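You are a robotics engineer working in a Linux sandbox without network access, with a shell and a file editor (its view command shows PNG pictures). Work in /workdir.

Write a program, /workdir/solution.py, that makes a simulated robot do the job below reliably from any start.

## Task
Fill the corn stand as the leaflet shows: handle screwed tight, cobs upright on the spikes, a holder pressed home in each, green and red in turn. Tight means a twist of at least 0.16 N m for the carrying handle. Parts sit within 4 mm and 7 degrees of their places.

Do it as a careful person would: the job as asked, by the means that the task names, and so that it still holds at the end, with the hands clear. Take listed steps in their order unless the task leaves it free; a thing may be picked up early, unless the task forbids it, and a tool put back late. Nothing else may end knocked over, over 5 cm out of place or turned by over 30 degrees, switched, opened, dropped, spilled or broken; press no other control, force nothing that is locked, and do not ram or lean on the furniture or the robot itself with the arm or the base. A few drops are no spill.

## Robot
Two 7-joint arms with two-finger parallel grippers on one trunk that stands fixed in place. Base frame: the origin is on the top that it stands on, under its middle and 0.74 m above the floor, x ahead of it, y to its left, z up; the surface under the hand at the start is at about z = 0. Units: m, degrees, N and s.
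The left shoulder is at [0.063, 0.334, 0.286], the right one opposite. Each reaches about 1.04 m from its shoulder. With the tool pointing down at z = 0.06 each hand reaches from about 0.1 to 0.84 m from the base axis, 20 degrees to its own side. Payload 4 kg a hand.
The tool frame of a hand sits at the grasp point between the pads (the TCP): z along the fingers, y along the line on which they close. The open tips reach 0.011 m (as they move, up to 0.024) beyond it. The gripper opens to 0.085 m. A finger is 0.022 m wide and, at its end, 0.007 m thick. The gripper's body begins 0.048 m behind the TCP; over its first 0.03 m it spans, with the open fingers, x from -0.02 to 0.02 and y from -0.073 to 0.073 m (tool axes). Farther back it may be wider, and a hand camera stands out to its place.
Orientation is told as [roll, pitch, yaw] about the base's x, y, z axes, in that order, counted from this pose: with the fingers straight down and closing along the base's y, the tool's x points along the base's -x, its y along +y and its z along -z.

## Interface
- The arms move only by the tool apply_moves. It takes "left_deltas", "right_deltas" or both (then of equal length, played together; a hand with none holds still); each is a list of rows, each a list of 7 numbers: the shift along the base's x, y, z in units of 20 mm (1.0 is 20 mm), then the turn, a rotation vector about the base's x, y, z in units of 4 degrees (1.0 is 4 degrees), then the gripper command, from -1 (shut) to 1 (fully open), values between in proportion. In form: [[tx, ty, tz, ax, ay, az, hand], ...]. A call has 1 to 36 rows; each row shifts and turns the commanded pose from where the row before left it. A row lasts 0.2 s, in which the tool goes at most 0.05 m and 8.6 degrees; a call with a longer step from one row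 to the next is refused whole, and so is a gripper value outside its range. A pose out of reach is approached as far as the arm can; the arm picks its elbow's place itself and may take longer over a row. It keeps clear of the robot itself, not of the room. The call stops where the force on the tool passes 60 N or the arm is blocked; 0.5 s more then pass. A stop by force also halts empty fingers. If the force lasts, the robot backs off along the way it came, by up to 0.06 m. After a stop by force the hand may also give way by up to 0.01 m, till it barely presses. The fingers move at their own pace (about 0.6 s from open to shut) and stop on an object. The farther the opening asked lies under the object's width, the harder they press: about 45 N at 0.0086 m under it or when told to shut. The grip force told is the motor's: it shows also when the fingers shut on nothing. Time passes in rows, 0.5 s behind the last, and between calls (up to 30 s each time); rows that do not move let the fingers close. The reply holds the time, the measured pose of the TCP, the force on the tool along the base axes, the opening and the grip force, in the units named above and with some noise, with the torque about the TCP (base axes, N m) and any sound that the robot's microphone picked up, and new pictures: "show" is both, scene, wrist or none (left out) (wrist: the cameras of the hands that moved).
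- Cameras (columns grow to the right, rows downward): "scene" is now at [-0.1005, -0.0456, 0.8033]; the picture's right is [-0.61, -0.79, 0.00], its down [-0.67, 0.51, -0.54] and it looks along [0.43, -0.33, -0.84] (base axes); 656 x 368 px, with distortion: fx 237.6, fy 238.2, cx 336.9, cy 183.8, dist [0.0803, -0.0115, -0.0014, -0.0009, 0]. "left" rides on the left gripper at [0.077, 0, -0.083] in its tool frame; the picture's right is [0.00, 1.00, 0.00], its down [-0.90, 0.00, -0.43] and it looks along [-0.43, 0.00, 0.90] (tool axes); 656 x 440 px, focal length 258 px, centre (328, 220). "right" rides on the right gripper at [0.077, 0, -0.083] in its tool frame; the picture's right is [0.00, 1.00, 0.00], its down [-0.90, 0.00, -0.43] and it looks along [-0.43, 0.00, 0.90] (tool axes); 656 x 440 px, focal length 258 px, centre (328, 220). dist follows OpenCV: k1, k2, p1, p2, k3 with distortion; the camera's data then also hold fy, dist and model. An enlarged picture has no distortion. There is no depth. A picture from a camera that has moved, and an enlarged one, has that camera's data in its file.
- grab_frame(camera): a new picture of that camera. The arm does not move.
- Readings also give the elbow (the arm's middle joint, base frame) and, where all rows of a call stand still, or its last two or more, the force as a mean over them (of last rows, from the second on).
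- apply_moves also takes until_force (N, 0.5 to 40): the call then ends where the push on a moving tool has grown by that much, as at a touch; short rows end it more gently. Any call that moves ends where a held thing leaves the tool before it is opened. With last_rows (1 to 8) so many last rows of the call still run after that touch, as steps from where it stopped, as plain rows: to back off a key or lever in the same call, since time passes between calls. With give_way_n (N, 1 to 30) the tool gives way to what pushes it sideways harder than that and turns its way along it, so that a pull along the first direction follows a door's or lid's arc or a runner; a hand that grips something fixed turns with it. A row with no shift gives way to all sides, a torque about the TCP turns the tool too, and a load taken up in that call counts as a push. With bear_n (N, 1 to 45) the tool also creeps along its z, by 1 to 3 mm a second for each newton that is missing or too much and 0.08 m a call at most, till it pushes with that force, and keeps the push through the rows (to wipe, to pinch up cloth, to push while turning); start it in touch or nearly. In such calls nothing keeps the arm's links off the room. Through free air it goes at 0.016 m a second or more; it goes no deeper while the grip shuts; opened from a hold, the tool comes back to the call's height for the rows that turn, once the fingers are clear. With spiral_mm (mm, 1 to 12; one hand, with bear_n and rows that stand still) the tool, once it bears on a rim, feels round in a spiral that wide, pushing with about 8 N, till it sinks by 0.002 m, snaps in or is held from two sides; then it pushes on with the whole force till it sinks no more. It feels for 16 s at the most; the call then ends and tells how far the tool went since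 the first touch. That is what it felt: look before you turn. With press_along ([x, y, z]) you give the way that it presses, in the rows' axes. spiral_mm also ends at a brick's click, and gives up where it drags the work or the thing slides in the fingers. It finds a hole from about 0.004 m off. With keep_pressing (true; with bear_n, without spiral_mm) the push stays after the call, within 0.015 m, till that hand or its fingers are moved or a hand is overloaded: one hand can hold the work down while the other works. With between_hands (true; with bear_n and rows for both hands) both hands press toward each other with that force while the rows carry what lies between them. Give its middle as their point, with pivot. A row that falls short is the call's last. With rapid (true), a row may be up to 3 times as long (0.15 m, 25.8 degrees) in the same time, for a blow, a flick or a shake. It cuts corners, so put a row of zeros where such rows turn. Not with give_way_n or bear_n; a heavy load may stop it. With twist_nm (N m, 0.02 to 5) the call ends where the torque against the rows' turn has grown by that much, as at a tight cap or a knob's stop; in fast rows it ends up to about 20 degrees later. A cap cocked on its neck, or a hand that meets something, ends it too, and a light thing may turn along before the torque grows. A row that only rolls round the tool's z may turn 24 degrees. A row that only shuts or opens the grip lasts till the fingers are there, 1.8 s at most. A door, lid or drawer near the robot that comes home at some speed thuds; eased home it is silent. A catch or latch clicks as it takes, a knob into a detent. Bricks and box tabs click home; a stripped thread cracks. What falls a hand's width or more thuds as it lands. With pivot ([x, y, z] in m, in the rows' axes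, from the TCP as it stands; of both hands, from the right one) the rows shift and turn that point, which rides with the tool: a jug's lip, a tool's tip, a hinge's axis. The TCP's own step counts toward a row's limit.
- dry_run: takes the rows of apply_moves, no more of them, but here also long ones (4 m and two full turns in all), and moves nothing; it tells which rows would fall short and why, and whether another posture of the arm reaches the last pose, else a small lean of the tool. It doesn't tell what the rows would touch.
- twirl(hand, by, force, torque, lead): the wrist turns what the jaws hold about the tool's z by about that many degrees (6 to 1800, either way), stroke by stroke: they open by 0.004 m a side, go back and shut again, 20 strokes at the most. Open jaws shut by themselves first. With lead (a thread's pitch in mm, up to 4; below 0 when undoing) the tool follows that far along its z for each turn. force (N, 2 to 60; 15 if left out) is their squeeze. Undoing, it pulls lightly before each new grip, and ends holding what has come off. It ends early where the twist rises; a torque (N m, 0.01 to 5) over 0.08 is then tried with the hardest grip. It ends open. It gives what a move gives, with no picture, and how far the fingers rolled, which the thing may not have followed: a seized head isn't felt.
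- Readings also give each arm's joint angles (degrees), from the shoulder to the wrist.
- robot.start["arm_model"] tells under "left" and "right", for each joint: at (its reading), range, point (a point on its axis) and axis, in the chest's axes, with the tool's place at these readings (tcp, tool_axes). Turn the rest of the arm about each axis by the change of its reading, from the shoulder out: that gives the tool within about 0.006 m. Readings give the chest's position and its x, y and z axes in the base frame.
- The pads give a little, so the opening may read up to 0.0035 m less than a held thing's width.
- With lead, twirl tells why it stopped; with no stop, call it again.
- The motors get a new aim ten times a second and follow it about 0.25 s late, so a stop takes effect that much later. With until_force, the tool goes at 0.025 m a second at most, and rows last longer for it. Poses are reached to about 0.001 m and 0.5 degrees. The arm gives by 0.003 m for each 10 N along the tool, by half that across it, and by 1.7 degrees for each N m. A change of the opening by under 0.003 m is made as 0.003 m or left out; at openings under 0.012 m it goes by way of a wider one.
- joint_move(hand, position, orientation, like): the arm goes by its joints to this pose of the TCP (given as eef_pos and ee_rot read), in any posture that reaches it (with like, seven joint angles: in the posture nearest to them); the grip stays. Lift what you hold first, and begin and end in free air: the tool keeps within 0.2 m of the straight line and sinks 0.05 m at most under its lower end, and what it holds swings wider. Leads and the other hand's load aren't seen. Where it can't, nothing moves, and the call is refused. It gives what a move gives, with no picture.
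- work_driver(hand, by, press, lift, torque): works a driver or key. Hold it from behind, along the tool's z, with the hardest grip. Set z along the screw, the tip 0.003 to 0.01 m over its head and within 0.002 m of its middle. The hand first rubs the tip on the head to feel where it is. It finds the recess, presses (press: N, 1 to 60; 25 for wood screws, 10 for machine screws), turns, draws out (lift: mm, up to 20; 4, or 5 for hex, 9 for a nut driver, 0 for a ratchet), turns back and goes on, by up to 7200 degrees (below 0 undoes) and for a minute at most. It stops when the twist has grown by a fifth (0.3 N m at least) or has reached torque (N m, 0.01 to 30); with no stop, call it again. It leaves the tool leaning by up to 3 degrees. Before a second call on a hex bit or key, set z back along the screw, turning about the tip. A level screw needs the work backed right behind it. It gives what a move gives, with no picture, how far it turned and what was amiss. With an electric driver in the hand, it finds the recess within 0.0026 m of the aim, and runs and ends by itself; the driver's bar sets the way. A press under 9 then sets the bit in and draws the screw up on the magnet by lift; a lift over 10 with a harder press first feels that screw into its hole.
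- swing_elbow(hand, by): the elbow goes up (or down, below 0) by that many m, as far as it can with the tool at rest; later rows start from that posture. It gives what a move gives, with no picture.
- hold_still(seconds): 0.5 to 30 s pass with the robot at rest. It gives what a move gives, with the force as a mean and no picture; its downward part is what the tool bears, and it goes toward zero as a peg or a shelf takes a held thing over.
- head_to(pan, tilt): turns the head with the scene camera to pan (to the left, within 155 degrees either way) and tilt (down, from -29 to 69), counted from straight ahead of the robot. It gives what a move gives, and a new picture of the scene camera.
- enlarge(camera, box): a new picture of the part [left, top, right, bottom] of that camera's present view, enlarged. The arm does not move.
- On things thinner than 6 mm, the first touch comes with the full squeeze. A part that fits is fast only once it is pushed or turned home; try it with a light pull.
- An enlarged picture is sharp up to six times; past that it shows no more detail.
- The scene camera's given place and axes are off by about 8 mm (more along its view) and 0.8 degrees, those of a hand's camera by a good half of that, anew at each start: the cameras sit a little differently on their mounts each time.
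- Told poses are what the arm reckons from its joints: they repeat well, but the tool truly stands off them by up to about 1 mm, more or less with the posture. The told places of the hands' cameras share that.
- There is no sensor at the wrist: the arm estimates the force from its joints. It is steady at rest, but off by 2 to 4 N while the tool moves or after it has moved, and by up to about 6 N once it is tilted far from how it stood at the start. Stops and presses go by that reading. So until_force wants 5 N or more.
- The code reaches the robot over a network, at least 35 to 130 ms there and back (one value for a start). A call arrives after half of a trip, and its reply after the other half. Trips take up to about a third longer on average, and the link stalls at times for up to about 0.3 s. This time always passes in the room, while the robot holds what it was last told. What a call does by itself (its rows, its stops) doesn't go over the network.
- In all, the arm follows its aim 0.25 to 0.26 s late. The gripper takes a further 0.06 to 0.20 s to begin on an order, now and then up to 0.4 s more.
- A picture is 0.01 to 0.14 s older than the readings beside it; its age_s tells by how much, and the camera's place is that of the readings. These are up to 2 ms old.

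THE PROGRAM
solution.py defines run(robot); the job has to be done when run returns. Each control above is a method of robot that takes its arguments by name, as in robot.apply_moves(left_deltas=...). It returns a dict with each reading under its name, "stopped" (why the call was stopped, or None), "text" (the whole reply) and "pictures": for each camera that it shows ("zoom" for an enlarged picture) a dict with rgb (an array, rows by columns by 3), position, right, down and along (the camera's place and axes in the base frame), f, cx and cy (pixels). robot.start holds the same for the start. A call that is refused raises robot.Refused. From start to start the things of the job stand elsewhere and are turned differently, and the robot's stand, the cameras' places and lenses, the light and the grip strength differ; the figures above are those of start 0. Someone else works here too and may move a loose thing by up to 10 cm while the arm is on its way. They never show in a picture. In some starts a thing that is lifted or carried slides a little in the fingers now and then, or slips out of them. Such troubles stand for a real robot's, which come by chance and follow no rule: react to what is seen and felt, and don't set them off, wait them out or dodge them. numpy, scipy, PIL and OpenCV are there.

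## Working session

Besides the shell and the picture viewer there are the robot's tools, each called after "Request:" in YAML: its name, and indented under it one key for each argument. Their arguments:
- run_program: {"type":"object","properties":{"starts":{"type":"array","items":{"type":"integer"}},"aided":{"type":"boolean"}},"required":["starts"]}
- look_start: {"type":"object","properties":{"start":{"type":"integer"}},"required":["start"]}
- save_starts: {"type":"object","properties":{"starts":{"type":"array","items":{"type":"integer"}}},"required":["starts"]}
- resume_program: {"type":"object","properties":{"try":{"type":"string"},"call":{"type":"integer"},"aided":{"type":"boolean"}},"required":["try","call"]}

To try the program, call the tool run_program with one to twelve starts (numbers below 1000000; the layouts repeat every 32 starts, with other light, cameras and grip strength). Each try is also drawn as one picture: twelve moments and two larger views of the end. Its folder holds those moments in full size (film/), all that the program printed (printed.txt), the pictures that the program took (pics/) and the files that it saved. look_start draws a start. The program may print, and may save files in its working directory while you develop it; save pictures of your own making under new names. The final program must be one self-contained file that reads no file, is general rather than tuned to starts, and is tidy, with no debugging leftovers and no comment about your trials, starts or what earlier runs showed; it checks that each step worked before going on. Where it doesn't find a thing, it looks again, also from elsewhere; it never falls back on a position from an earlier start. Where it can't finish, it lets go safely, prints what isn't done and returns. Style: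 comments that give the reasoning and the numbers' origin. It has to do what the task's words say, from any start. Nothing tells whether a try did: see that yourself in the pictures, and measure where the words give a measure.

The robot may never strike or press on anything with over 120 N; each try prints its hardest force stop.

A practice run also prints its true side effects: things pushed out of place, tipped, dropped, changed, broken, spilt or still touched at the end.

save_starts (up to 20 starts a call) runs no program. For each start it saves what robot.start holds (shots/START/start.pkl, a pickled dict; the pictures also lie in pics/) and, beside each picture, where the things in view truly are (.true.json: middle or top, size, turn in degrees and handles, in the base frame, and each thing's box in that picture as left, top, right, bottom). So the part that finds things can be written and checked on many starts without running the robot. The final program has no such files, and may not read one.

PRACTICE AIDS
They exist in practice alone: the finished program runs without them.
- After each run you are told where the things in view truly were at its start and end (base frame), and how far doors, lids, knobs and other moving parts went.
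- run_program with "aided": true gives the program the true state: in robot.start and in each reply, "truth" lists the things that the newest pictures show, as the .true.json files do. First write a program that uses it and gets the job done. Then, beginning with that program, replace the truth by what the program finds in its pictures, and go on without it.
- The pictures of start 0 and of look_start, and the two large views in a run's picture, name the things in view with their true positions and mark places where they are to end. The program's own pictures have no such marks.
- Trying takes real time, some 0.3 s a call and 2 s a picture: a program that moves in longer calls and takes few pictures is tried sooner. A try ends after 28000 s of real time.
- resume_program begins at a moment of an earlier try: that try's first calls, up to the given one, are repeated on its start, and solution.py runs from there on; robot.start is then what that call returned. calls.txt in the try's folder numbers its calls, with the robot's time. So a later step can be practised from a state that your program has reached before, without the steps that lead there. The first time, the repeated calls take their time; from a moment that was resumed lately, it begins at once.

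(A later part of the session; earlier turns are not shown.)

```bash
cd /workdir && cat src/f_job.py
```

```text
# ---------------------------------------------------------------------------------------------
# The job
# ---------------------------------------------------------------------------------------------
HANDLE_SEAT = ("handle", 0)
COB_SEATS = [("cob", spike) for spike in range(8)]
HOLDER_SEATS = [(COLOURS[spike % 2], spike) for spike in range(8)]
ALL_SEATS = [HANDLE_SEAT, *COB_SEATS, *HOLDER_SEATS]

EMPTY = 0.008       # an opening under half the width of the thinnest part
TOUCH = 9.0         # N: about twice the error of the force reading while the tool moves
TWIST = 0.26        # N m: the 0.16 asked for, with room for the error of that reading
# N, rising till a snap is heard: push fits take up to 45, but too much only slides the pads.
PUSHES = {"handle": [6], "cob": [20], "green": range(15, 46, 6), "red": range(15, 46, 6)}
# A part that is stopped higher over its place than this has missed the bore: the stud, the spike
# and the pin stand 11, 31 and 16 mm high.
MISSED = {"handle": 0.008, "cob": 0.028, "green": 0.013, "red": 0.013}


def around(thing, margin):
    """Points that frame a thing with a level margin."""
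    return np.array([thing.surface() + margin * way for way in (EX, EY, -EX, -EY)])


class Job:
    def __init__(self, robot):
        self.robot = robot
        self.arm = Arm(robot, "right")
        self.kinematics = Kinematics(robot.start)
        self.room = Room(self.kinematics.shoulder)
        self.planner = Planner(self.kinematics, self.room)
        self.camera = Camera()
        self.first_view = self.view_of(robot.start["pictures"]["right"])
        self.calibrated = False
        self.fast = set()       # the seats whose parts were made fast and then seen there
        self.held = None        # the part in the fingers, in the tool frame
        self.origin = None      # that part as it was before it was taken
        self.grasp = None       # and the stop at which it was
        self.unloaded = 0.0     # what the upward force read in free air before the last descent

    # ---- Moving ------------------------------------------------------------------------------
    def check_hold(self, stopped=None):
        if self.held and ("left the tool" in (stopped or "") or self.arm.opening < EMPTY):
            kind, self.held = self.held.kind, None
            raise Trouble(f"the {kind} part slipped out of the fingers")

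    def check_arrival(self, stopped, within=0.004):
        self.check_hold(stopped)
        if stopped or norm(difference(self.arm.aim, self.arm.pose)[0]) > within:
            self.arm.aim = self.arm.pose
            raise Trouble(stopped or "the arm fell short")

    def is_over(self, stop, rise=RISE):
        """Whether only a small correction is left to the pose over a stop."""
        shift, _ = difference(self.arm.aim, shifted(stop.pose, rise * UP))
        return norm(shift) < 0.02 and np.abs(stop.posture - self.arm.joints).max() < 20

    def swing(self, start, posture, goal=None):
        """Go from one posture to the next by the joints; goal is the exact pose, if needed."""
        goal = self.kinematics.forward(posture)[0] if goal is None else goal
        try:
            self.check_arrival(self.arm.swing(goal, posture), 0.02)
        except self.robot.Refused:
            # It may refuse to pass the straight wrist. That stretch is narrowed down to a line.
            if np.abs(posture - start).max() < 12:
                self.check_arrival(self.arm.line(goal, 0.015), 0.02)
            else:
                self.swing(start, (start + posture) / 2)
                self.swing((start + posture) / 2, posture, goal)

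    def travel(self, stop, rise=RISE):
        """Go to the pose over a stop."""
        goal, start = shifted(stop.pose, rise * UP), self.arm.joints
        if self.is_over(stop, rise):
            return self.check_arrival(self.arm.line(goal))
        for posture in self.planner.route(start, stop.posture, self.arm.opening, self.held)[:-1]:
            self.swing(start, posture)
            start = posture
        self.swing(start, stop.posture, goal)
        self.check_arrival(None)

    def lower(self, goal):
        """Go down to a pose, slowly at the end; gives how far over it a touch ended the move."""
        def touches():
            # The force reading can jump in free air, but hardly twice at one height or thrice.
            return len(stops) > 2 or len(stops) == 2 and stops[0] - stops[1] < 0.003

        stops, self.unloaded = [], self.arm.force[2]
        for pose, step in ((shifted(goal, 0.02 * UP), 0.005), (goal, 0.002)):
            while pose[2, 3] < self.arm.aim[2, 3] and not touches():
                stopped = self.arm.line(pose, step, until_force=TOUCH)
                self.check_hold(stopped)
                if stopped:
                    stops.append(self.arm.pose[2, 3])
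        return self.arm.pose[2, 3] - goal[2, 3]

    def rise(self, height=RISE):
        self.check_arrival(self.arm.line(shifted(self.arm.aim, height * UP), 0.012), 0.02)

    def press(self, forces):
        """Push straight down with these forces, then ease off till the hand barely presses."""
        for force in forces:
            if not self.arm.snapped:
                self.arm.rows(STILL, STILL, 6, bear_n=force, press_along=[0, 0, -1])
        for _ in range(5):
            load = self.arm.force[2] - self.unloaded
            if load < 6:
                break
            # The arm gives by 0.15 to 0.3 mm for each newton, so this never turns into a pull.
            self.arm.rows(0.00015 * load * UP, STILL, 2)
        self.arm.aim = self.arm.pose

    def let_go(self, opening):
        self.held = None
        self.arm.grip(opening)
        self.rise()

    def park_left_arm(self):
        """Fold the left arm over its own base, above everything on the top and out of the way."""
        left = Arm(self.robot, "left")
        base = self.kinematics.shoulder * [1, -1, 0]
        rotation, position = left.aim[:3, :3], left.aim[:3, 3]
        swung = turn(UP, 20 - bearing(position - base)) @ rotation
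        for goal in (make_pose(rotation, at_height(position, 0.38)),
                     make_pose(swung, at_height(base + 0.36 * heading(20), 0.38))):
            if left.line(goal, 0.045) or norm(difference(goal, left.pose)[0]) > 0.05:
                raise Trouble("the left arm is not out of the way")

    # ---- Looking -----------------------------------------------------------------------------
    def view_of(self, picture):
        return View(self.camera, picture, self.arm.pose, self.arm.opening)

    def look(self, points=None):
        """A picture of the hand camera: whole, or enlarged to these points."""
        if points is None:
            return self.view_of(self.robot.grab_frame(camera="right")["pictures"]["right"])
        # The camera rides on the tool, so any earlier view tells where in the picture a point is.
        first = self.first_view
        pixels = first.project(transform(first.tool @ np.linalg.inv(self.arm.pose),
                                         points.reshape(-1, 3)))
        box = np.clip([pixels.min(axis=0) - 12, pixels.max(axis=0) + 12], 0, first.size[::-1])
        reply = self.robot.enlarge(camera="right", box=box.astype(int).ravel().tolist())
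        return self.view_of(reply["pictures"]["zoom"])

    def survey(self):
        """Pictures of the whole top from an arc over it; each repeat is from other places."""
        self.arm.grip(FULLY_OPEN)
        repeat = self.planner.failures
        sides = np.array([50, 20, -10, -40, -65, -90]) + 11 * (repeat % 2)
        radius = (0.46, 0.46, 0.54, 0.36)[repeat % 4]
        places = list(zip(sides, itertools.cycle((10, 25))))
        views = []
        for side, lean in places[::1 if self.arm.joints[0] > -20 else -1]:
            rotation = leaning(side, lean)
            eye = at_height(self.kinematics.shoulder + radius * heading(side), 0.5)
            place = Stop(make_pose(rotation, eye - rotation @ CAMERA_AT), FULLY_OPEN, 0.0)
            stop = self.planner.choose([place], self.room.obstacles(), HANGING, 0.0)
            if stop:
                self.travel(stop, 0.0)
                views.append(self.look())
        return views

    def map_room(self):
        """Find everything anew. The first time, the camera has to be calibrated for it."""
        views = self.survey()
        if not self.calibrated:
            self.camera.balance(views)
            self.room.map_furniture(views)
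            self.room.loose = [self.room.waiting_handle()]      # it stands high enough to be hit
            self.calibrate_camera(views)
        self.room.map_furniture(views)
        self.inspect_stand()
        self.room.loose = []
        for kind in SHAPES:
            self.map_parts(views, kind)

    def map_parts(self, views, kind):
        """Map as many loose parts of a kind as there are empty seats for them."""
        count = sum(seat[0] == kind and seat not in self.room.filled for seat in ALL_SEATS)
        candidates = self.room.find(views, kind)[:count + 3] if count else []
        while count and candidates:
            part = candidates.pop(0)
            if part.match < SURE or kind == "handle" and not part.upright:
                part = self.examine(part)
            if seen(part) and self.room.admits(views, part, self.room.loose):
                self.room.add(part)
                count -= 1

    def calibrate_camera(self, survey):
        """View the stand from all round; near views tell the camera's place, far ones its turn."""
        stand, close = self.room.stand, []
        outward = bearing(stand.middle - self.kinematics.shoulder)
        for side, slant, nearest in ((-110, 15, 0.26), (-50, -10, 0.26), (0, 20, 0.38),
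                                     (50, -10, 0.26), (110, 15, 0.26)):
            sides = outward + side + np.array([0, -15, 15])
            stops = (self.planner.viewpoint(stand.middle, self.arm.joints, None, sides, slant,
                                            nearest + more) for more in (0.0, 0.05, 0.1, 0.15))
            stop = next(filter(None, stops), None)
            if stop:
                self.travel(stop, 0.0)
                close.append(self.look(stand.surface()))
        farthest = max(needed(close, "view of the stand"), key=lambda view: view.eye[2])
        local = fit([farthest], stand, 0.03, shifts=(EX, EY, UP))
        yaw = wrap(bearing(self.room.align_stand(farthest, local).pose[:3, 0]), 45)
        stand = replace(stand, pose=make_pose(turn(UP, yaw), stand.middle))
        # The second round finds the spikes that the first one took for hidden by the fingers.
        for _ in range(2):
            self.camera.mount, stand, miss = calibrate(
                close + self.room.showing(survey, stand.middle), stand)
            for view in close + survey:
                view.forget()
        if miss > 0.0008:
            self.camera.mount = np.eye(4)
            raise Trouble("the views of the stand disagree")
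        self.room.slabs["stand"], self.calibrated = stand, True

    def inspect_stand(self):
        """Measure the stand from straight above; gives that view."""
        for _ in range(3):
            stand = self.room.stand
            stop = self.planner.viewpoint(stand.middle, self.arm.joints, self.held)
            self.travel(needed(stop, "view of the stand"), 0.0)
            view = self.look(around(stand, 0.015))
            if self.room.measure_stand(view):
                return view
            self.room.place_slab([self.look()], "stand")
        raise Trouble("the stand doesn't show")

    def review(self, *seats, within=0.003):
        """Look whether seats are filled, and map them so; gives the empty ones."""
        others = [seat for seat in self.room.filled if seat not in seats]
        self.room.filled = others + list(seats)     # till that is known, the arm keeps off them
        view = self.inspect_stand()
        empty = [seat for seat in seats if not self.room.shows_filled(view, seat, within)]
        self.room.filled = others + [seat for seat in seats if seat not in empty]
        return empty

    def look_again(self, part):
        """Measure a loose part from just over it."""
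        view = self.look(around(part, 0.02))
        if part.kind == "handle" and part.upright:
            # Its knob has the block's colour from here, so this view only tells that it is there.
            found = replace(part, match=fit([view], part, 0.002).match)
        elif part.examined:
            found = best_fit([view], [part], 0.004)
        else:
            found = best_fit([view], part.either_way(), 0.009)
        if not part.examined and (found.match < SURE or self.planner.failures > 1):
            found = self.examine(part)
        if not seen(found):
            raise Trouble(f"the {part.kind} part is not where it was seen")
        self.room.loose.remove(part)
        self.room.add(found)
        return found

    def measure_held(self, hanging=False):
        """See how the part sits in the fingers.

        It can slide and swivel only along the pads; hanging from them untouched, it can only sink.
        """
        part = self.held.moved(self.arm.pose)
        view = self.look(around(part, 0.012))
        across = view.tool[:3, 1]
        # One view hardly tells distance, so it is fitted along one line only. A long part that was
        # taken upright slides along its axis; the others are seen nearly from their tops.
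        slide = unit(np.cross(across, part.middle - view.eye))
        if self.origin.upright and part.kind not in COLOURS:
            slide = part.axis
        pads = transform(view.tool, (tip_reach(view.opening) - 0.015) * UP)
        found = fit([view], part, 0.009, [slide], [] if hanging else [across], pivot=pads)
        # Unless it has slid, where it was gripped tells its place better than this one view does.
        moved = part.nose - found.nose
        if seen(found) and (moved[2] if hanging else norm(moved)) > 0.002:
            self.held = found.moved(np.linalg.inv(view.tool))

    def stand_in_place(self):
        """Whether the stand shows where it is mapped, as far as it can be seen from here."""
        pairs = self.room.landmarks(self.look(around(self.room.stand, 0.03)))
        return np.sum(norm(pairs[:, 0] - pairs[:, 1]) < 0.0025) > len(pairs) / 2

    def examine(self, part):
        """Measure a doubtful part in enlarged pictures from three sides; it may be propped up."""
        views = []
        for way in (0, 120, 240):
            # To the picture's left and right, neither its edge nor the fingers cut the part off.
            stop = self.planner.viewpoint(part.middle - 0.09 * heading(way), self.arm.joints, None,
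                                          way + np.array([-120, -90, -60, 60, 90, 120]))
            if stop:
                self.travel(stop, 0.0)
                views.append(self.look(around(part, 0.03)))
        views = self.room.showing(views, part.middle)
        if len(views) < 2:
            return replace(part, examined=True)
        guesses = [part]
        if part.kind != "handle":
            guesses += self.room.guesses(views[0], views[0].project(part.belly), part.kind)
        return replace(best_fit(views, guesses, 0.012, propped=True), examined=True)

    # ---- Handling ----------------------------------------------------------------------------
    def take_hold(self, grasp):
        self.arm.jaws = grasp.opening
        self.travel(grasp)
        if self.lower(grasp.pose) > 0.002:
            raise Trouble("the hand met something on its way down")
        self.arm.grip(0.0)
        if self.arm.opening < grasp.width / 2:
            raise Trouble("the fingers shut on nothing")

    def approach(self, part, plan):
        """Go over a part as plan says for it; gives the part as it was seen last, and the grasp."""
        grasp = needed(plan(part), "grasp")
        for _ in range(3):
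            self.arm.grip(grasp.opening)
            self.travel(grasp)
            part = self.look_again(part)
            grasp = plan(part)
            if not grasp:
                raise Rethink(f"the {part.kind} part can't be taken as planned")
            if self.is_over(grasp):
                break
        return part, grasp

    def roll_free(self, part):
        """Roll a part that the jaws can't get round, as by a wall, a little way into the open."""
        part, touch = self.approach(part, self.plan_rolling)
        self.travel(touch)
        self.lower(shifted(touch.pose, -0.003 * UP))
        for shift, count in ((STILL, 2), (difference(touch.pose, rolled(touch.pose))[0], 20)):
            self.arm.rows(shift, STILL, count, bear_n=TOUCH + 1, press_along=[0, 0, -1])
        self.arm.aim = self.arm.pose
        self.rise()
        self.map_room()

    def pick(self, part, plan):
        part, self.grasp = self.approach(part, plan)
        self.take_hold(self.grasp)
        held = part.moved(np.linalg.inv(self.arm.pose))
        if abs(held.axis[1]) < END_TO_END:
            flat = np.array([1, 0, 1])      # the pads have centred it and turned it square to them
            held = replace(held, foot=held.foot * flat, axis=unit(held.axis * flat))
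        self.origin, self.held = part, held
        self.room.loose.remove(part)
        self.rise()

    def put_down(self, stop):
        self.travel(stop)
        self.lower(stop.pose)
        self.let_go(stop.opening)

    def plan_shifting(self, part):
        return self.planner.shifting(part, self.arm.joints)

    def plan_rolling(self, part):
        return self.planner.rolling(part, self.arm.joints)

    def shift(self, part):
        """Put a part on a free spot: upright if it can stand there, else lying."""
        def plan_upright(part):
            return self.planner.take(part, spot, self.arm.joints)

        spot = needed(self.room.free_spots(part), "free spot")[0]
        if part.kind not in COLOURS and plan_upright(part):
            self.pick(part, plan_upright)
            self.carry_over(spot)
            self.measure_held(self.origin.upright)
            self.put_down(self.carry_over(spot))
            self.room.loose.append(resting(part.kind, spot, 0.0))
        else:
            self.pick(part, self.plan_shifting)
            stop = self.planner.lay_down(self.origin, self.grasp, self.arm.joints)
            self.put_down(needed(stop, "free spot"))
            laid = self.origin.moved(stop.pose @ np.linalg.inv(self.grasp.pose))
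            direction = None if laid.upright else bearing(laid.axis)
            self.room.loose.append(resting(part.kind, laid.belly, 0.0, direction))

    def fetch(self, seat):
        """Take up the handiest part for a seat, by way of a free spot where that is safer."""
        def plan(part):
            if part.upright or kind != "handle":
                return self.planner.take(part, self.room.seated(seat).foot, self.arm.joints)

        def cheapest(parts, plan):
            return min(((cost_of(plan(part)), part) for part in parts), key=lambda pair: pair[0],
                       default=(np.inf, None))

        kind, least = seat[0], self.planner.difficulty(seat)
        for shifts in range(6):
            parts = needed([part for part in self.room.loose if part.kind == kind], kind + " part")
            direct, part = cheapest(parts, plan)
            if direct <= least + DETOUR or shifts and direct < np.inf or shifts == 5:
                break
            detour, other = cheapest(parts, self.plan_shifting)
            if direct == detour == np.inf:      # all are hemmed in, so a neighbour has to go
                detour, other = cheapest(self.room.neighbours(parts), self.plan_shifting)
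            elif direct <= least + DETOUR + detour:
                break
            if detour < np.inf:
                self.shift(other)
            else:
                self.roll_free(cheapest(parts, self.plan_rolling)[1])
        self.pick(part, plan)
        self.check_width(kind)

    def check_width(self, kind):
        if abs(self.arm.opening - WIDTH[kind]) > 0.004:
            raise Trouble(f"the {kind} part sits askew in the fingers")

    def carry_over(self, foot):
        """Bring the held part upright over a place; gives the hand's stop for setting it there."""
        stop = self.planner.set_down(self.held, foot, self.arm.joints, self.room.obstacles())
        self.travel(needed(stop, "way to set the part down"))
        return stop

    def insert(self, seat):
        """Carry the held part over its seat and lower it into the mouth; gives the hand's stop."""
        def go_over():
            return self.carry_over(self.room.seated(seat).foot)

        kind = seat[0]
        for attempt in range(3):
            stop = go_over()
            if attempt or not self.stand_in_place():
                self.inspect_stand()
                stop = go_over()
            # A cob that was taken from above finds its spike without this, from 5 mm off.
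            hanging = not attempt and kind not in COLOURS and self.origin.upright
            if not (hanging and kind == "cob"):
                self.measure_held(hanging)
                stop = go_over()
            if self.lower(stop.pose) < MISSED[kind]:
                self.held = None
                return stop
            self.rise(stop.pose[2, 3] + RISE - self.arm.aim[2, 3])
        raise Trouble(f"the {kind} part doesn't go into its seat")

    def screw_tight(self):
        """Turn the handle till the twist is there. Its thread is about four turns long."""
        for _ in range(5):
            self.arm.reading = self.robot.twirl(hand="right", by=720, force=30, torque=TWIST,
                                                lead=THREAD_PITCH_MM)
            self.arm.aim, self.arm.jaws = self.arm.pose, self.arm.opening
            if "torque asked" in self.arm.reading["text"]:
                return
            if self.arm.opening < EMPTY:
                break
        raise Trouble("the handle doesn't get tight")

    # ---- The steps ---------------------------------------------------------------------------
    def fill(self, seat):
        """Bring a part of the right kind into a seat, make it fast, and see that it is there."""
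        kind, again = seat[0], seat in self.room.filled
        self.fast.discard(seat)
        self.arm.snapped = False
        if again:
            # An attempt that was broken off has left the part there, but maybe 12 mm proud.
            self.room.filled.remove(seat)
            part = self.room.seated(seat).moved(shifted(np.eye(4), 0.006 * UP))
            stop = self.planner.choose(seating_grasps(part), self.room.obstacles(), self.arm.joints)
            self.arm.grip(needed(stop, "grasp").opening)
            self.take_hold(stop)
            self.check_width(kind)
        else:
            for part in list(self.room.loose):
                if self.planner.hems_in(seat, part):
                    self.shift(part)
            self.fetch(seat)
            stop = self.insert(seat)
        self.press(PUSHES[kind])
        if kind == "handle":
            self.screw_tight()
        self.let_go(stop.opening)
        if kind in COLOURS and not (self.arm.snapped or again):
            raise Trouble(f"the {kind} holder didn't snap home")
        if self.review(seat):
            raise Trouble(f"the {kind} part doesn't show in its seat")
        self.fast.add(seat)

    def free_holders(self, home):
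        """Work loose the holders that are stuck in the block, which a plain lift would take along.

        Each little lift draws the pin out by about 3 mm, and leads the block toward its home.
        """
        def plan(part):
            # The block may shift under the holder, so the fingers open wide.
            grasps = [grasp._replace(opening=0.04) for grasp in seating_grasps(part)]
            return part.upright and self.planner.choose(grasps, self.room.obstacles(part),
                                                        self.arm.joints)

        for _ in HOLDER_SEATS:
            part = next(filter(self.room.is_stuck, self.room.loose), None)
            if not part:
                return
            place = transform(home @ np.linalg.inv(self.room.slabs["block"].pose), part.foot)
            for _ in range(5):
                part, grasp = self.approach(part, plan)
                self.take_hold(grasp)
                self.arm.line(shifted(self.arm.aim, at_height(place - part.foot, 0.004)), 0.001)
                self.arm.rows(STILL, STILL, 8)
                self.let_go(grasp.opening)
            self.map_room()
        raise Trouble("a holder doesn't come out of the block")

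    def return_block(self, home):
        """If the block has left its home, slide it back by the peg on which the handle waited."""
        for _ in range(3):
            block = self.room.slabs["block"].pose
            shift, spin = difference(block, home)
            if norm(shift) < 0.025 and norm(spin) < 15:     # half of what the task allows
                return
            tips = transform(block, BLOCK_PEG) + 0.003 * UP
            grasps = [Stop(pinch(leaning(side), tips, PEG_WIDTH, 0.0), 0.025, 0.0, PEG_WIDTH)
                      for side in range(0, 360, 30)]
            grasp = needed(self.planner.choose(grasps, self.room.obstacles(), HANGING), "grasp")
            self.arm.grip(grasp.opening)
            self.take_hold(grasp)
            self.arm.line(home @ np.linalg.inv(block) @ self.arm.aim, 0.001, until_force=2 * TOUCH)
            self.let_go(grasp.opening)
            self.map_room()
        raise Trouble("the block doesn't go back to its place")

    def back_off(self):
        """Get the hand clear and empty; what it still holds goes back where it was taken."""
        if not self.held:
            self.arm.grip(max(self.arm.jaws, min(self.arm.opening + 0.008, FULLY_OPEN)))
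        self.arm.line(shifted(self.arm.aim, np.clip(0.3 - self.arm.aim[2, 3], 0, RISE) * UP), 0.012)
        if self.held and self.arm.opening > EMPTY:
            upright = self.origin.upright and self.planner.set_down(
                self.held, self.origin.foot, self.arm.joints, self.room.obstacles(self.origin))
            self.put_down(upright or self.grasp)
        self.held = None

    def persist(self, step, *seats):
        """Do a step; after any trouble, back off, look anew from other places and try again."""
        disturbed = False
        for self.planner.failures in range(10):
            try:
                if disturbed:
                    self.back_off()
                    if self.calibrated:
                        self.review(*seats, within=0.006)   # a part that stands proud shows aside
                if disturbed or not self.calibrated:
                    self.map_room()
                return step(*seats)
            except (Trouble, self.robot.Refused) as trouble:
                print("Trouble:", trouble)
                disturbed = not isinstance(trouble, Rethink)
        raise Trouble("a step has failed ten times")

    def work(self):
        self.park_left_arm()
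        self.persist(self.fill, HANDLE_SEAT)
        # A stuck holder is freed now, since one that falls among the cobs is out of reach.
        home = self.room.slabs["block"].pose
        self.persist(lambda: self.free_holders(home))
        self.persist(lambda: self.return_block(home))
        for seats in (COB_SEATS, HOLDER_SEATS):
            for seat in self.planner.order(seats):
                self.persist(self.fill, seat)
        # A holder that shows in its place vouches for the cob under it.
        for seat in self.review(HANDLE_SEAT, *HOLDER_SEATS):
            self.persist(self.fill, seat)

    def give_up(self):
        """End with the hand empty and clear; a part that can't go back is set down where it is."""
        with suppress(Trouble, self.robot.Refused):
            self.back_off()
        with suppress(Trouble, self.robot.Refused):
            if self.held:
                self.lower(shifted(self.arm.aim, -self.held.moved(self.arm.aim).lowest * UP))
                self.let_go(min(self.arm.opening + 0.01, FULLY_OPEN))


def run(robot):
    job = Job(robot)
    try:
        job.work()
        print("Done: the handle is tight, and all cobs and holders show in their places.")
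    except (Trouble, robot.Refused) as trouble:
        job.give_up()
        missing = [kind if kind == "handle" else f"{kind} part on spike {spike + 1}"
                   for kind, spike in ALL_SEATS if (kind, spike) not in job.fast]
        print(f"Stopped, as {trouble}. Not done:", ", ".join(missing) or "the last check")
```

```bash
cd /workdir && sed -n 175,330p runs/048_start3011/log.txt | cut -c1-200 | grep -v "PIC\|joint_move" | head -90; grep -n "block(" runs/048_start1027/log.txt | head -8
```

```text
   370       block([ 240.7 -790.9] -47.0 m0.81)
   370       cob([ 401.2 -238.2    4. ] [0. 0. 1.] m0.78)
   370       cob([ 318.9 -238.     4. ] [0. 0. 1.] m0.77)
   370       cob([ 401.8 -373.5    4. ] [0. 0. 1.] m0.76)
   370       cob([ 318.9 -373.2    4. ] [0. 0. 1.] m0.72)
   370       cob([ 236.9 -372.5    4. ] [0. 0. 1.] m0.69)
   370       cob([ 401.8 -305.9    4. ] [0. 0. 1.] m0.74)
   370       cob([ 237.8 -305.4    4. ] [0. 0. 1.] m0.72)
   370       cob([ 237.9 -237.7    4. ] [0. 0. 1.] m0.73)
   370       green([ 221.5 -941.6   10.8] [-0.431 -0.894 -0.122] m0.72)
   370       green([ 136.9 -624.5   10.8] [ 0.984 -0.133 -0.122] m0.71)
   370       green([  84.7 -791.6   10.8] [-0.959  0.256 -0.122] m0.70)
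   370       green([ 281.9 -730.9   31.8] [-0.045  0.043  0.998] m0.68)
   370       red([ 504.2 -875.7   10.8] [ 0.616 -0.779 -0.122] m0.80)
   370       red([ 463.4 -591.    10.8] [ 0.033 -0.992 -0.122] m0.78)
   370       red([ 460.7 -691.7   10.8] [ 0.316  0.941 -0.122] m0.77)
   370       red([  85.7 -708.5   10.8] [-0.701  0.703 -0.122] m0.75)
   376  travel Stop([ 280.8 -729.9   68.2] z[ 0.  0. -1.] cam-45 op40 c0.3) -> None
   376  look_again green([ 281.9 -730.9   31.8] [-0.045  0.043  0.998] m0.68) -> green([ 281.9 -730.9   31.8] [-0.045  0.043  0.998] m0.75)
   377  travel Stop([ 280.8 -729.9   68.2] z[ 0.  0. -1.] cam-45 op40 c0.3) -> None
   383  lower [ 280.8 -729.9   68.2] -> -0.0001 at [ 280.9 -730.1   68.1] F [0. 2. 2.] op 40.3
   395  rise -> None at [ 295.7 -737.6  162. ] F [-1.  1. -1.] op 40.3
   396  travel Stop([ 280.8 -729.9   68.2] z[ 0.  0. -1.] cam-45 op40 c0.3) -> None
   396  !look_again Trouble('the green part is not where it was seen')
   396 !free_holders Trouble('the green part is not where it was seen')
   396 >back_off
   400 back_off -> None
   403   travel Stop([ 248.9 -569.6  264.9] z[ 0.17 -0.   -0.98] cam-0 op85 c0.0) 0.0000 -> None
   403  inspect_stand -> view stand([ 310.9 -568.9] -0.5 m0.70)
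   403 review -> [0]
   403 >map_room
   408  travel Stop([  59.8 -835.4  392.2] z[-0.   -0.42 -0.91] cam-90 op85 c0.0) 0.0000 -> None
   411  travel Stop([ 262.1 -763.8  404.9] z[ 0.07 -0.16 -0.98] cam-65 op85 c0.0) 0.0000 -> None
   413  travel Stop([ 446.9 -654.9  392.2] z[ 0.32 -0.27 -0.91] cam-40 op85 c0.0) 0.0000 -> None
   415  travel Stop([ 531.1 -413.2  404.9] z[ 0.17 -0.03 -0.98] cam-10 op85 c0.0) 0.0000 -> None
   418  travel Stop([ 534.6 -157.3  392.2] z[ 0.4   0.14 -0.91] cam20 op85 c0.0) 0.0000 -> None
   420  travel Stop([367.4  36.5 404.9] z[ 0.11  0.13 -0.98] cam50 op85 c0.0) 0.0000 -> None
   426    JM odd [-4.  7.  2. 94. -6. 72. 34.] [-60.  -1.   0. 117. -10.  60.  65.] [-43.  -2.  18. 117. -10.  60.  65.] dt 3.2 e 0.5
   430   travel Stop([ 250.1 -568.9  264.9] z[ 0.17 -0.   -0.98] cam-0 op85 c0.0) 0.0000 -> None
   430  inspect_stand -> view stand([ 310.8 -568.9] -0.4 m0.69)
   437   travel Stop([ 280.8 -425.8  302.9] z[ 0.09  0.15 -0.98] cam60 op85 c0.0) 0.0000 -> None
   439   travel Stop([ 393.3 -481.3  302.9] z[ 0.15  0.09 -0.98] cam30 op85 c0.0) 0.0000 -> None
   444   travel Stop([ 385.1 -294.7  302.9] z[ 0.17 -0.   -0.98] cam-0 op85 c0.0) 0.0000 -> None
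   444  examine cob([ 401.5 -372.6    4. ] [0. 0. 1.] m0.64) -> cob([ 401.8 -374.5    4. ] [0. 0. 1.] m0.74)
   448   travel Stop([ 139.2 -251.   309.5] z[ 0.  0. -1.] cam60 op85 c1.0) 0.0000 -> None
   451   travel Stop([ 220.  -316.4  302.9] z[ 0.17 -0.   -0.98] cam-0 op85 c0.0) 0.0000 -> None
   456   travel Stop([ 228.3 -129.8  302.9] z[ 0.15 -0.09 -0.98] cam-30 op85 c0.0) 0.0000 -> None
   456  examine cob([ 236.5 -238.5    4. ] [0. 0. 1.] m0.56) -> cob([ 238.1 -237.8    4. ] [0. 0. 1.] m0.74)
   460   travel Stop([ 228.1 -313.   302.9] z[-0.   -0.17 -0.98] cam-90 op85 c0.0) 0.0000 -> None
   463   travel Stop([ 416.3 -421.6  302.9] z[-0.15 -0.09 -0.98] cam-150 op85 c0.0) 0.0000 -> None
   466   travel Stop([ 332.4 -243.3  302.9] z[ 0.09 -0.15 -0.98] cam-60 op85 c0.0) 0.0000 -> None
   466  examine cob([ 318.1 -374.4    4. ] [0. 0. 1.] m0.54) -> cob([ 319.8 -373.9    4. ] [0. 0. 1.] m0.75)
   473   travel Stop([ 175.7 -251.9  302.9] z[-0.09 -0.15 -0.98] cam-120 op85 c0.1) 0.0000 -> None
   475   travel Stop([ 310.7 -329.8  302.9] z[-0.09 -0.15 -0.98] cam-120 op85 c0.0) 0.0000 -> None
   478   travel Stop([ 249.3 -173.9  302.9] z[ 0.09 -0.15 -0.98] cam-60 op85 c0.0) 0.0000 -> None
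   478  examine cob([ 235. -305.    4.] [0. 0. 1.] m0.46) -> cob([ 238.  -305.7    4. ] [0. 0. 1.] m0.72)
   487   travel Stop([ 231.4 -682.   306. ] z[-0.09 -0.15 -0.98] cam-120 op85 c0.0) 0.0000 -> None
   490   travel Stop([ 388.8 -782.4  306. ] z[-0.15 -0.09 -0.98] cam-150 op85 c0.0) 0.0000 -> None
   493   travel Stop([ 397.1 -657.2  306. ] z[-0.17  0.   -0.98] cam180 op85 c0.0) 0.0000 -> None
   493  examine green([ 290.6 -735.2   24. ] [0. 0. 1.] m0.59) -> green([ 293.3 -734.5   24. ] [0. 0. 1.] m0.68)
   493 map_room -> None
   493       stand([ 310.8 -568.9] -0.4 m0.69)
   493       tray([ 319.2 -306.1] 178.5 m0.67)
   493       block([ 250.6 -791.1] -45.0 m0.81)
   493       cob([ 401.2 -237.3    4. ] [0. 0. 1.] m0.79)
   493       cob([ 400.7 -306.     4. ] [0. 0. 1.] m0.75)
   493       cob([ 235.2 -372.4    4. ] [0. 0. 1.] m0.74)
   493       cob([ 318.7 -238.     4. ] [0. 0. 1.] m0.67)
   493       cob([ 401.8 -374.5    4. ] [0. 0. 1.] m0.74)
   493       cob([ 238.1 -237.8    4. ] [0. 0. 1.] m0.74)
   493       cob([ 319.8 -373.9    4. ] [0. 0. 1.] m0.75)
   493       cob([ 238.  -305.7    4. ] [0. 0. 1.] m0.72)
   493       green([ 222.1 -941.2   10.8] [-0.439 -0.89  -0.122] m0.73)
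   493       green([ 137.8 -622.3   10.8] [ 0.971 -0.208 -0.122] m0.72)
   493       green([  85.2 -792.2   10.8] [-0.955  0.271 -0.122] m0.70)
   493       green([ 293.3 -734.5   24. ] [0. 0. 1.] m0.68)
   493       red([ 504.  -875.4   10.8] [ 0.632 -0.765 -0.122] m0.81)
   493       red([ 463.5 -590.8   10.8] [ 0.014 -0.992 -0.122] m0.78)
   493       red([ 460.7 -691.7   10.8] [ 0.316  0.941 -0.122] m0.77)
   493       red([  86.8 -708.4   10.8] [-0.712  0.691 -0.122] m0.75)
   493 free_holders [ 313.5 -810.5    0. ] -> None
   504 travel Stop([ 289.5 -829.9   51.4] z[ 0.  0. -1.] cam-60 op25 c3.0) -> None
   511 lower [ 289.5 -829.9   51.4] -> -0.0001 at [ 289.3 -829.8   51.3] F [-0.  1.  1.] op 24.8
   524 rise -> None at [ 368.4 -812.   141.3] F [-0.  1.  2.] op 25.2
   524 >map_room
   529  travel Stop([  59.8 -755.4  392.2] z[-0.   -0.42 -0.91] cam-90 op85 c0.0) 0.0000 -> None
   531  travel Stop([ 228.2 -691.3  404.9] z[ 0.07 -0.16 -0.98] cam-65 op85 c0.0) 0.0000 -> None
   533  travel Stop([ 385.6 -603.5  392.2] z[ 0.32 -0.27 -0.91] cam-40 op85 c0.0) 0.0000 -> None
   535  travel Stop([ 452.3 -399.3  404.9] z[ 0.17 -0.03 -0.98] cam-10 op85 c0.0) 0.0000 -> None
   538  travel Stop([ 459.4 -184.6  392.2] z[ 0.4   0.14 -0.91] cam20 op85 c0.0) 0.0000 -> None
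40:    66       block([ 314.5 -810. ] -0.5 m0.81)
166:   355       block([ 248.9 -791.7] -50.0 m0.81)
219:   429       block([ 319.3 -789.7] -23.5 m0.82)
271:   496       block([ 318.9 -789.5] -23.5 m0.82)
330:   572       block([ 319.2 -789.1] -23.0 m0.82)
386:   627       block([ 318.7 -788.8] -23.5 m0.82)
439:   694       block([ 318.5 -789.4] -23.5 m0.82)
492:   762       block([ 318.5 -789.4] -23.5 m0.82)
```

```bash
cd /workdir && cat src/a_head.py
```

```text
"""Fill the corn stand: screw in the handle, set eight cobs on the spikes, press a holder into each.

The right arm does all the work, seen through its own hand camera; the left one is parked.

1. Survey the top, calibrate the hand camera on the stand's spikes, and map the parts and what
   the arm must keep off (walls, leaflets, tray, block).
2. Move each part in the same way: look, plan grasp and seat together, look again from just over
   it, lift, measure how it sits in the fingers and where the seat is, press it in, look at the
   result. A part that is lost or has moved is searched for and taken again.
3. Holders lie on their sides. They are taken with the hand leaning one way and pressed in with
   it leaning the other way; one that lies awkwardly is first laid down on a free spot.

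Units are m, degrees and N. A pose is a 4 x 4 matrix in the base frame.
"""
import itertools
from collections import namedtuple
from contextlib import suppress
from dataclasses import dataclass, replace
from functools import cached_property, lru_cache

import cv2
import numpy as np
from scipy import ndimage
from scipy.optimize import differential_evolution, least_squares
from scipy.spatial.transform import Rotation

# ---------------------------------------------------------------------------------------------
# The kit. Its sizes are measured in enlarged pictures. Each part is a body of revolution, given
# as (radius, height over its foot); a holder's foot is the underside of its flange.
# ---------------------------------------------------------------------------------------------
HOLDER_SHAPE = ((0.0108, 0.0), (0.0108, 0.003), (0.0066, 0.005), (0.0078, 0.012),
                (0.0078, 0.029), (0.0035, 0.0343))
SHAPES = {
    "handle": ((0.011, 0.0), (0.011, 0.013), (0.006, 0.019), (0.006, 0.113), (0.009, 0.113),
               (0.0157, 0.121), (0.0157, 0.146), (0.009, 0.153)),
    "cob": ((0.0225, 0.0), (0.0198, 0.0667), (0.0122, 0.068)),
    "green": HOLDER_SHAPE,
    "red": HOLDER_SHAPE,
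}
COLOURS = ("green", "red")
CORE_RADIUS, COB_HEIGHT = SHAPES["cob"][-1]     # the core is the pale disc round a cob's bore
PIN_LENGTH = 0.016
PLATE_TOP, RIM_INSIDE = 0.008, 0.1072
SPIKE_RING, SPIKE_TOP = 0.078, 0.039
HUB_TOP, THREAD_PITCH_MM = 0.016, 1.25          # the handle is screwed down onto the hub
BLOCK_PEG = np.array([0.055, 0.0, 0.024])       # the handle waits on it; from the block's middle
PEG_WIDTH = 0.006
BLOCK_HOLES = np.array([(x, 0.045 * y, 0.024) for x in (-0.01, -0.06) for y in np.arange(-1.5, 2)])
BELLY = {"handle": 0.1335, "cob": 0.034, "green": 0.017, "red": 0.017}  # middle of the body
LYING_SLOPE = {"handle": 2.0, "cob": -2.0, "green": -7.0, "red": -7.0}   # from foot to top

# The larger things are rectangles of these half sizes, grown by a radius, with the heights of
# their edges and floors. A leaflet stands at 60 degrees, hence its slant.
Form = namedtuple("Form", "half radius height floor slant", defaults=[0.0])
FORMS = {
    "stand": Form((0.0, 0.0), 0.110, 0.014, PLATE_TOP),
    "tray": Form((0.110, 0.082), 0.025, 0.014, 0.004),
    "block": Form((0.085, 0.095), 0.0, 0.024, 0.024),
    "leaflet": Form((0.001, 0.210), 0.0, 0.260, 0.0, slant=0.577),
}

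EX, EY, UP = np.eye(3)
STILL = np.zeros(3)
TOOL_DOWN = np.diag([-1.0, 1.0, -1.0])      # the tool's axes at roll = pitch = yaw = 0


class Trouble(Exception):
    """A step did not work; the caller looks again and retries."""


class Rethink(Trouble):
    """A closer look has spoilt the plan, but nothing was touched and the map is sound."""


def needed(result, what):
    if not result:
        raise Trouble("found no " + what)
    return result


# ---------------------------------------------------------------------------------------------
# Geometry
# ---------------------------------------------------------------------------------------------
def norm(v):
    return np.linalg.norm(v, axis=-1)


def unit(v):
    return v / np.maximum(norm(v), 1e-12)[..., None]


def heading(degrees):
    a = np.radians(degrees)
    return np.stack([np.cos(a), np.sin(a), np.zeros_like(a)], axis=-1)


def bearing(v):
    return np.degrees(np.arctan2(v[..., 1], v[..., 0]))


def wrap(degrees, period=360.0):
    return (degrees + period / 2) % period - period / 2


def angle_between(a, b):
    return np.degrees(np.arccos(np.clip(a @ b, -1.0, 1.0)))


def turn(axis, degrees):
    return cv2.Rodrigues(np.asarray(axis, float) * np.radians(degrees))[0]


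def at_height(point, z):
    return np.array([point[0], point[1], z])


def make_pose(rotation, position):
    pose = np.eye(4)
    pose[:3, :3], pose[:3, 3] = rotation, position
    return pose


def turn_about(point, rotation, shift):
    """The motion that turns things about a point and shifts them."""
    return make_pose(rotation, point + shift - rotation @ point)


def transform(pose, points):
    return points @ pose[:3, :3].T + pose[:3, 3]


def shifted(pose, offset):
    return make_pose(pose[:3, :3], pose[:3, 3] + offset)


def difference(a, b):
    """The shift and the rotation vector (degrees) that lead from pose a to pose b."""
    rotation = Rotation.from_matrix(b[:3, :3] @ a[:3, :3].T)
    return b[:3, 3] - a[:3, 3], rotation.as_rotvec(degrees=True)


def leaning(camera_side, lean=0.0):
    """Tool axes with the camera toward that bearing and the fingers swung up toward it by lean."""
    return turn(UP, camera_side + 180.0) @ turn(EY, lean) @ TOOL_DOWN


def square_to(axis):
    """Two directions that are square to an axis and to each other."""
    u = unit(np.cross(axis, EX if abs(axis[0]) < 0.7 else EY))
    return np.array([u, np.cross(axis, u)])


def rings(shape, foot, axis, count=24):
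    """Points round each circle of a body of revolution: (circles, count, 3)."""
    spokes = heading(np.arange(count) * 360.0 / count)[:, :2] @ square_to(axis)
    return np.array([foot + height * axis + radius * spokes for radius, height in shape])


@dataclass(eq=False)
class Part:
    kind: str
    foot: np.ndarray
    axis: np.ndarray            # from the foot to the top
    match: float = 0.0          # how well its outline fitted the picture, 0 to 1
    examined: bool = False      # whether it was seen from close by, and from several sides

    @property
    def shape(self):
        return SHAPES[self.kind]

    @property
    def top(self):
        return self.foot + self.shape[-1][1] * self.axis

    @property
    def middle(self):
        return (self.foot + self.top) / 2

    @property
    def belly(self):
        return self.foot + BELLY[self.kind] * self.axis

    @property
    def lowest(self):
        return self.surface()[..., 2].min()

    @property
    def nose(self):
        """The end that meets the seat first."""
        return self.foot - (PIN_LENGTH if self.kind in COLOURS else 0.0) * self.axis

    @property
    def radius(self):
        return max(radius for radius, _ in self.shape)

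    @property
    def upright(self):
        return self.axis[2] > 0.8

    def moved(self, pose):
        return replace(self, foot=transform(pose, self.foot), axis=pose[:3, :3] @ self.axis)

    def either_way(self):
        """The part and, if it lies, the one turned end for end that may be mistaken for it."""
        turned = self.moved(turn_about(self.belly, turn(UP, 180), np.zeros(3)))
        return [self] if self.upright else [self, turned]

    def surface(self):
        return rings(self.shape, self.foot, self.axis)

    def points(self):
        radii, heights = np.transpose(self.shape)
        levels = np.linspace(0.0, heights[-1], 8)
        shape = zip(np.interp(levels, heights, radii), levels)
        return np.vstack([rings(shape, self.foot, self.axis, 12).reshape(-1, 3), self.nose])

    def prism(self):
        span = self.top - self.nose
        height = max(self.top[2], self.foot[2]) + self.radius * norm(self.axis[:2])
        return prism((self.top + self.nose) / 2, height, self.radius,
                     (norm(span[:2]) / 2, 0.0), bearing(span))


@dataclass(eq=False)
class Slab:
    """The stand, the cobs' tray, the handle's block or a leaflet."""
    kind: str
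    pose: np.ndarray
    match: float = 0.0

    @property
    def middle(self):
        return self.pose[:3, 3]

    def moved(self, pose):
        return replace(self, pose=pose @ self.pose)

    def surface(self):
        form = FORMS[self.kind]
        spokes = heading(np.arange(1.5, 360.0, 3.0))
        edge = np.sign(spokes) * (*form.half, 0.0) + form.radius * spokes
        return transform(self.pose, np.array([edge, edge + form.height * (UP + form.slant * EX)]))

    def prisms(self):
        """Its floor, and its rim of 4 mm."""
        form, yaw = FORMS[self.kind], bearing(self.pose[:3, 0])
        return [prism(self.middle, form.floor, form.radius, form.half, yaw),
                prism(self.middle, form.height, form.radius, form.half, yaw, wall=0.004)]

    def covers(self, point):
        return footprint_distance(self.prisms()[0], point).item() < 0


def resting(kind, point, floor, direction=None):
    """A part on a floor with its belly over a point: upright, or lying toward a direction."""
    if direction is None:
        return Part(kind, at_height(point, floor), UP)
    axis = turn(np.cross(heading(direction), UP), LYING_SLOPE[kind]) @ heading(direction)
    return Part(kind, at_height(point - BELLY[kind] * axis, floor + SHAPES[kind][0][0]), axis)


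# An obstacle that stands on the top: a rectangle grown by a radius, up to a height. It leans along
# its first axis by slant for each unit of height, and is hollow behind its wall.
Prism = namedtuple("Prism", "x y cos sin half_u half_v radius slant wall height")


def prism(centre, height, radius=0.0, half=(0.0, 0.0), yaw=0.0, slant=0.0, wall=np.inf):
    return Prism(*centre[:2], *heading(yaw)[:2], *half, radius, slant, wall, height)


def footprint_distance(prisms, points):
    """Signed level distance of each point from each prism's outline: (prisms, points)."""
    x, y, cos, sin, half_u, half_v, radius, slant, wall, _ = np.atleast_2d(prisms).T[:, :, None]
    px, py, pz = np.reshape(points, (-1, 3)).T
    u = np.abs((px - x) * cos + (py - y) * sin - slant * pz) - half_u
    v = np.abs((py - y) * cos - (px - x) * sin) - half_v
    outside = corner_distance(u, v) - radius
    return np.maximum(outside, -outside - wall)


def prism_distance(prisms, points):
    """Signed distance of each point from each prism: (prisms, points)."""
    above = np.reshape(points, (-1, 3))[:, 2] - np.atleast_2d(prisms)[:, -1:]
    return corner_distance(footprint_distance(prisms, points), above)


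def corner_distance(u, v):
    """Signed distance from the quadrant in which u and v are both negative."""
    outside = np.sqrt(np.maximum(u, 0) ** 2 + np.maximum(v, 0) ** 2)
    return outside + np.minimum(np.maximum(u, v), 0)
```

```bash
cd /workdir && sed -n 53,175p runs/048_start3011/log.txt | cut -c1-170 | grep -v "PIC\|joint_move\|cob(\|op85\|red(" | head -70; cat dev/x_blk.py; cat runs/048_start3011/printed.txt | head -8
```

```text
    92       block([ 313.5 -810.5] 0.0 m0.79)
    92       handle([ 368.5 -811.2   24. ] [0. 0. 1.] m0.66)
    92       green([ 221.5 -941.4   10.8] [-0.424 -0.897 -0.122] m0.75)
    92       green([ 136.9 -624.4   10.8] [ 0.984 -0.128 -0.122] m0.73)
    92       green([  54.1 -782.4   10.8] [ 0.935 -0.334 -0.122] m0.68)
    92       green([ 296.2 -740.4   24. ] [0. 0. 1.] m0.64)
    92 >fill ('handle', 0)
    92  >fetch ('handle', 0)
    92   >pick handle([ 368.5 -811.2   24. ] [0. 0. 1.] m0.66) plan
    98    travel Stop([ 368.5 -811.2  162.1] z[ 0.  0. -1.] cam-15 op47 c0.2) -> None
    98     fit look_again handle([ 369.  -810.3   24. ] [0. 0. 1.] m0.72) d [0.5 0.8 0. ]
    98    look_again handle([ 368.5 -811.2   24. ] [0. 0. 1.] m0.66) -> handle([ 368.5 -811.2   24. ] [0. 0. 1.] m0.72)
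    99    travel Stop([ 368.5 -811.2  162.1] z[ 0.  0. -1.] cam-15 op47 c0.2) -> None
   105    lower [ 368.5 -811.2  162.1] -> -0.0008 at [ 368.3 -810.9  161.3] F [0. 1. 1.] op 47.4
   109    rise -> None at [ 368.1 -811.   252.1] F [ 0.  1. -0.] op 31.4
   109   pick -> None held handle([  0.5   0.  137.5] [-0.002 -0.    -1.   ] m0.72)
   109  fetch -> None
   109  >insert ('handle', 0)
   112   travel Stop([ 309.6 -570.9  153.5] z[-0.  0. -1.] cam-40 op41 c0.0) -> None
   112   stand_in_place -> True
   112    fit measure_held handle([ 310.1 -570.5  105.8] [-0.002 -0.003  1.   ] m0.72) d [ 0.   0.  -0.2]
   112   measure_held True -> None held handle([  0.5   0.  137.5] [-0.002 -0.    -1.   ] m0.72)
   113   travel Stop([ 309.6 -570.9  153.5] z[-0.  0. -1.] cam-40 op41 c0.0) -> None
   120   lower [ 309.6 -570.9  153.5] -> 0.0051 at [ 309.1 -570.3  158.6] F [1. 2. 3.] op 31.4
   120  insert -> Stop([ 309.6 -570.9  153.5] z[-0.  0. -1.] cam-40 op41 c0.0)
   122  press [1] -> None at [ 309.2 -570.4  158.6] F [0. 4. 6.] op 31.4
   122   twirl chest axes: [[1.0, 0.0, 0.0], [0.0, 1.0, 0.0], [0.0, 0.0, 1.0]] | head pan, tilt: [-61.1, 51.4] | fingers rolled: 720.0 | strokes: 5
   174   STOP twirl the twist at the wrist rose to the torque asked for
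   174   twirl head pan, tilt: [-61.1, 51.4] | fingers rolled: 683.0 | strokes: 6 | stopped: the twist at the wrist rose to the torque asked for
   243  screw_tight -> None at [ 309.8 -570.8  155.8] F [ 1. -1.  1.] op 47.4
   246  rise -> None at [ 309.9 -570.8  245.6] F [3. 1. 1.] op 41.1
   250   inspect_stand -> view stand([ 309.8 -570.6] -0.4 m0.70)
   250  review ('handle', 0) -> [0]
   250 fill -> None
   253  travel Stop([ 296.2 -740.4   60.5] z[ 0.  0. -1.] cam150 op40 c0.2) -> None
   253  look_again green([ 296.2 -740.4   24. ] [0. 0. 1.] m0.64) -> green([ 296.7 -739.9   24. ] [0. 0. 1.] m0.75)
   254  travel Stop([ 296.7 -739.9   60.5] z[ 0.  0. -1.] cam150 op40 c0.2) -> None
   260  lower [ 296.7 -739.9   60.5] -> -0.0006 at [ 296.8 -739.8   59.9] F [-1. -1.  1.] op 41.1
   270  rise -> None at [ 295.9 -740.   154.7] F [ 3. -0.  1.] op 40.0
   272  travel Stop([ 296.7 -739.9   60.5] z[ 0.  0. -1.] cam150 op40 c0.2) -> None
   272  look_again green([ 296.7 -739.9   24. ] [0. 0. 1.] m0.75) -> green([ 293.5 -738.5   24. ] [0. 0. 1.] m0.66)
   273  travel Stop([ 293.5 -738.5   60.5] z[ 0.  0. -1.] cam150 op40 c0.2) -> None
   279  lower [ 293.5 -738.5   60.5] -> -0.0005 at [ 293.5 -738.2   60. ] F [ 2. -0.  2.] op 40.0
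   283  STOP apply_moves stopped in row 4 (right hand): the held thing left the tool; the commanded pose is now the measured one
   288  rise -> None at [ 296.4 -740.6  155.3] F [ 1. -0.  1.] op 40.0
   290  travel Stop([ 293.5 -738.5   60.5] z[ 0.  0. -1.] cam150 op40 c0.2) -> None
   290  !look_again Trouble('the green part is not where it was seen')
   290 !free_holders Trouble('the green part is not where it was seen')
   290 >back_off
   293 back_off -> None
   295  inspect_stand -> view stand([ 310.4 -569.8] -0.3 m0.69)
   295 review -> [0]
   295 >map_room
   320    JM odd [ 18.   2.   1. 101.   5.  70. -34.] [-26.  -0.   0. 116.  10.  60. -68.] [ -5.  -1.  22. 117.  11.  60. -68.] dt 2.7 e 0.7
   323  inspect_stand -> view stand([ 310.3 -569.6] -0.3 m0.69)
   370  examine green([ 280.1 -729.9   24. ] [0. 0. 1.] m0.50) -> green([ 281.9 -730.9   31.8] [-0.045  0.043  0.998] m0.68)
   370 map_room -> None
   370       stand([ 310.3 -569.6] -0.3 m0.69)
   370       tray([ 319.7 -305.3] -0.3 m0.76)
   370       block([ 240.7 -790.9] -47.0 m0.81)
def _work(J):
    J.park_left_arm(); J.persist(J.fill,HANDLE_SEAT); home=J.room.slabs['block'].pose
    def p():
        s,w=difference(home,J.room.slabs['block'].pose); print('block',(s*1000).round(),w.round(), [p for p in J.room.loose if J.room.is_stuck(p)])
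    J.persist(lambda:J.free_holders(home)); p(); lg=J.let_go; J.let_go=lambda o:(print('peg',J.arm.opening),lg(o)); J.persist(lambda:J.return_block(home)); p()
Job.work=_work
Trouble: the green part is not where it was seen
Trouble: the green part is not where it was seen
block [-63.  19.   0.] [  0.   0. -45.] []
peg 0.0078
peg 0.0078
peg 0.0078
Trouble: the block doesn't go back to its place
peg 0.0078
```

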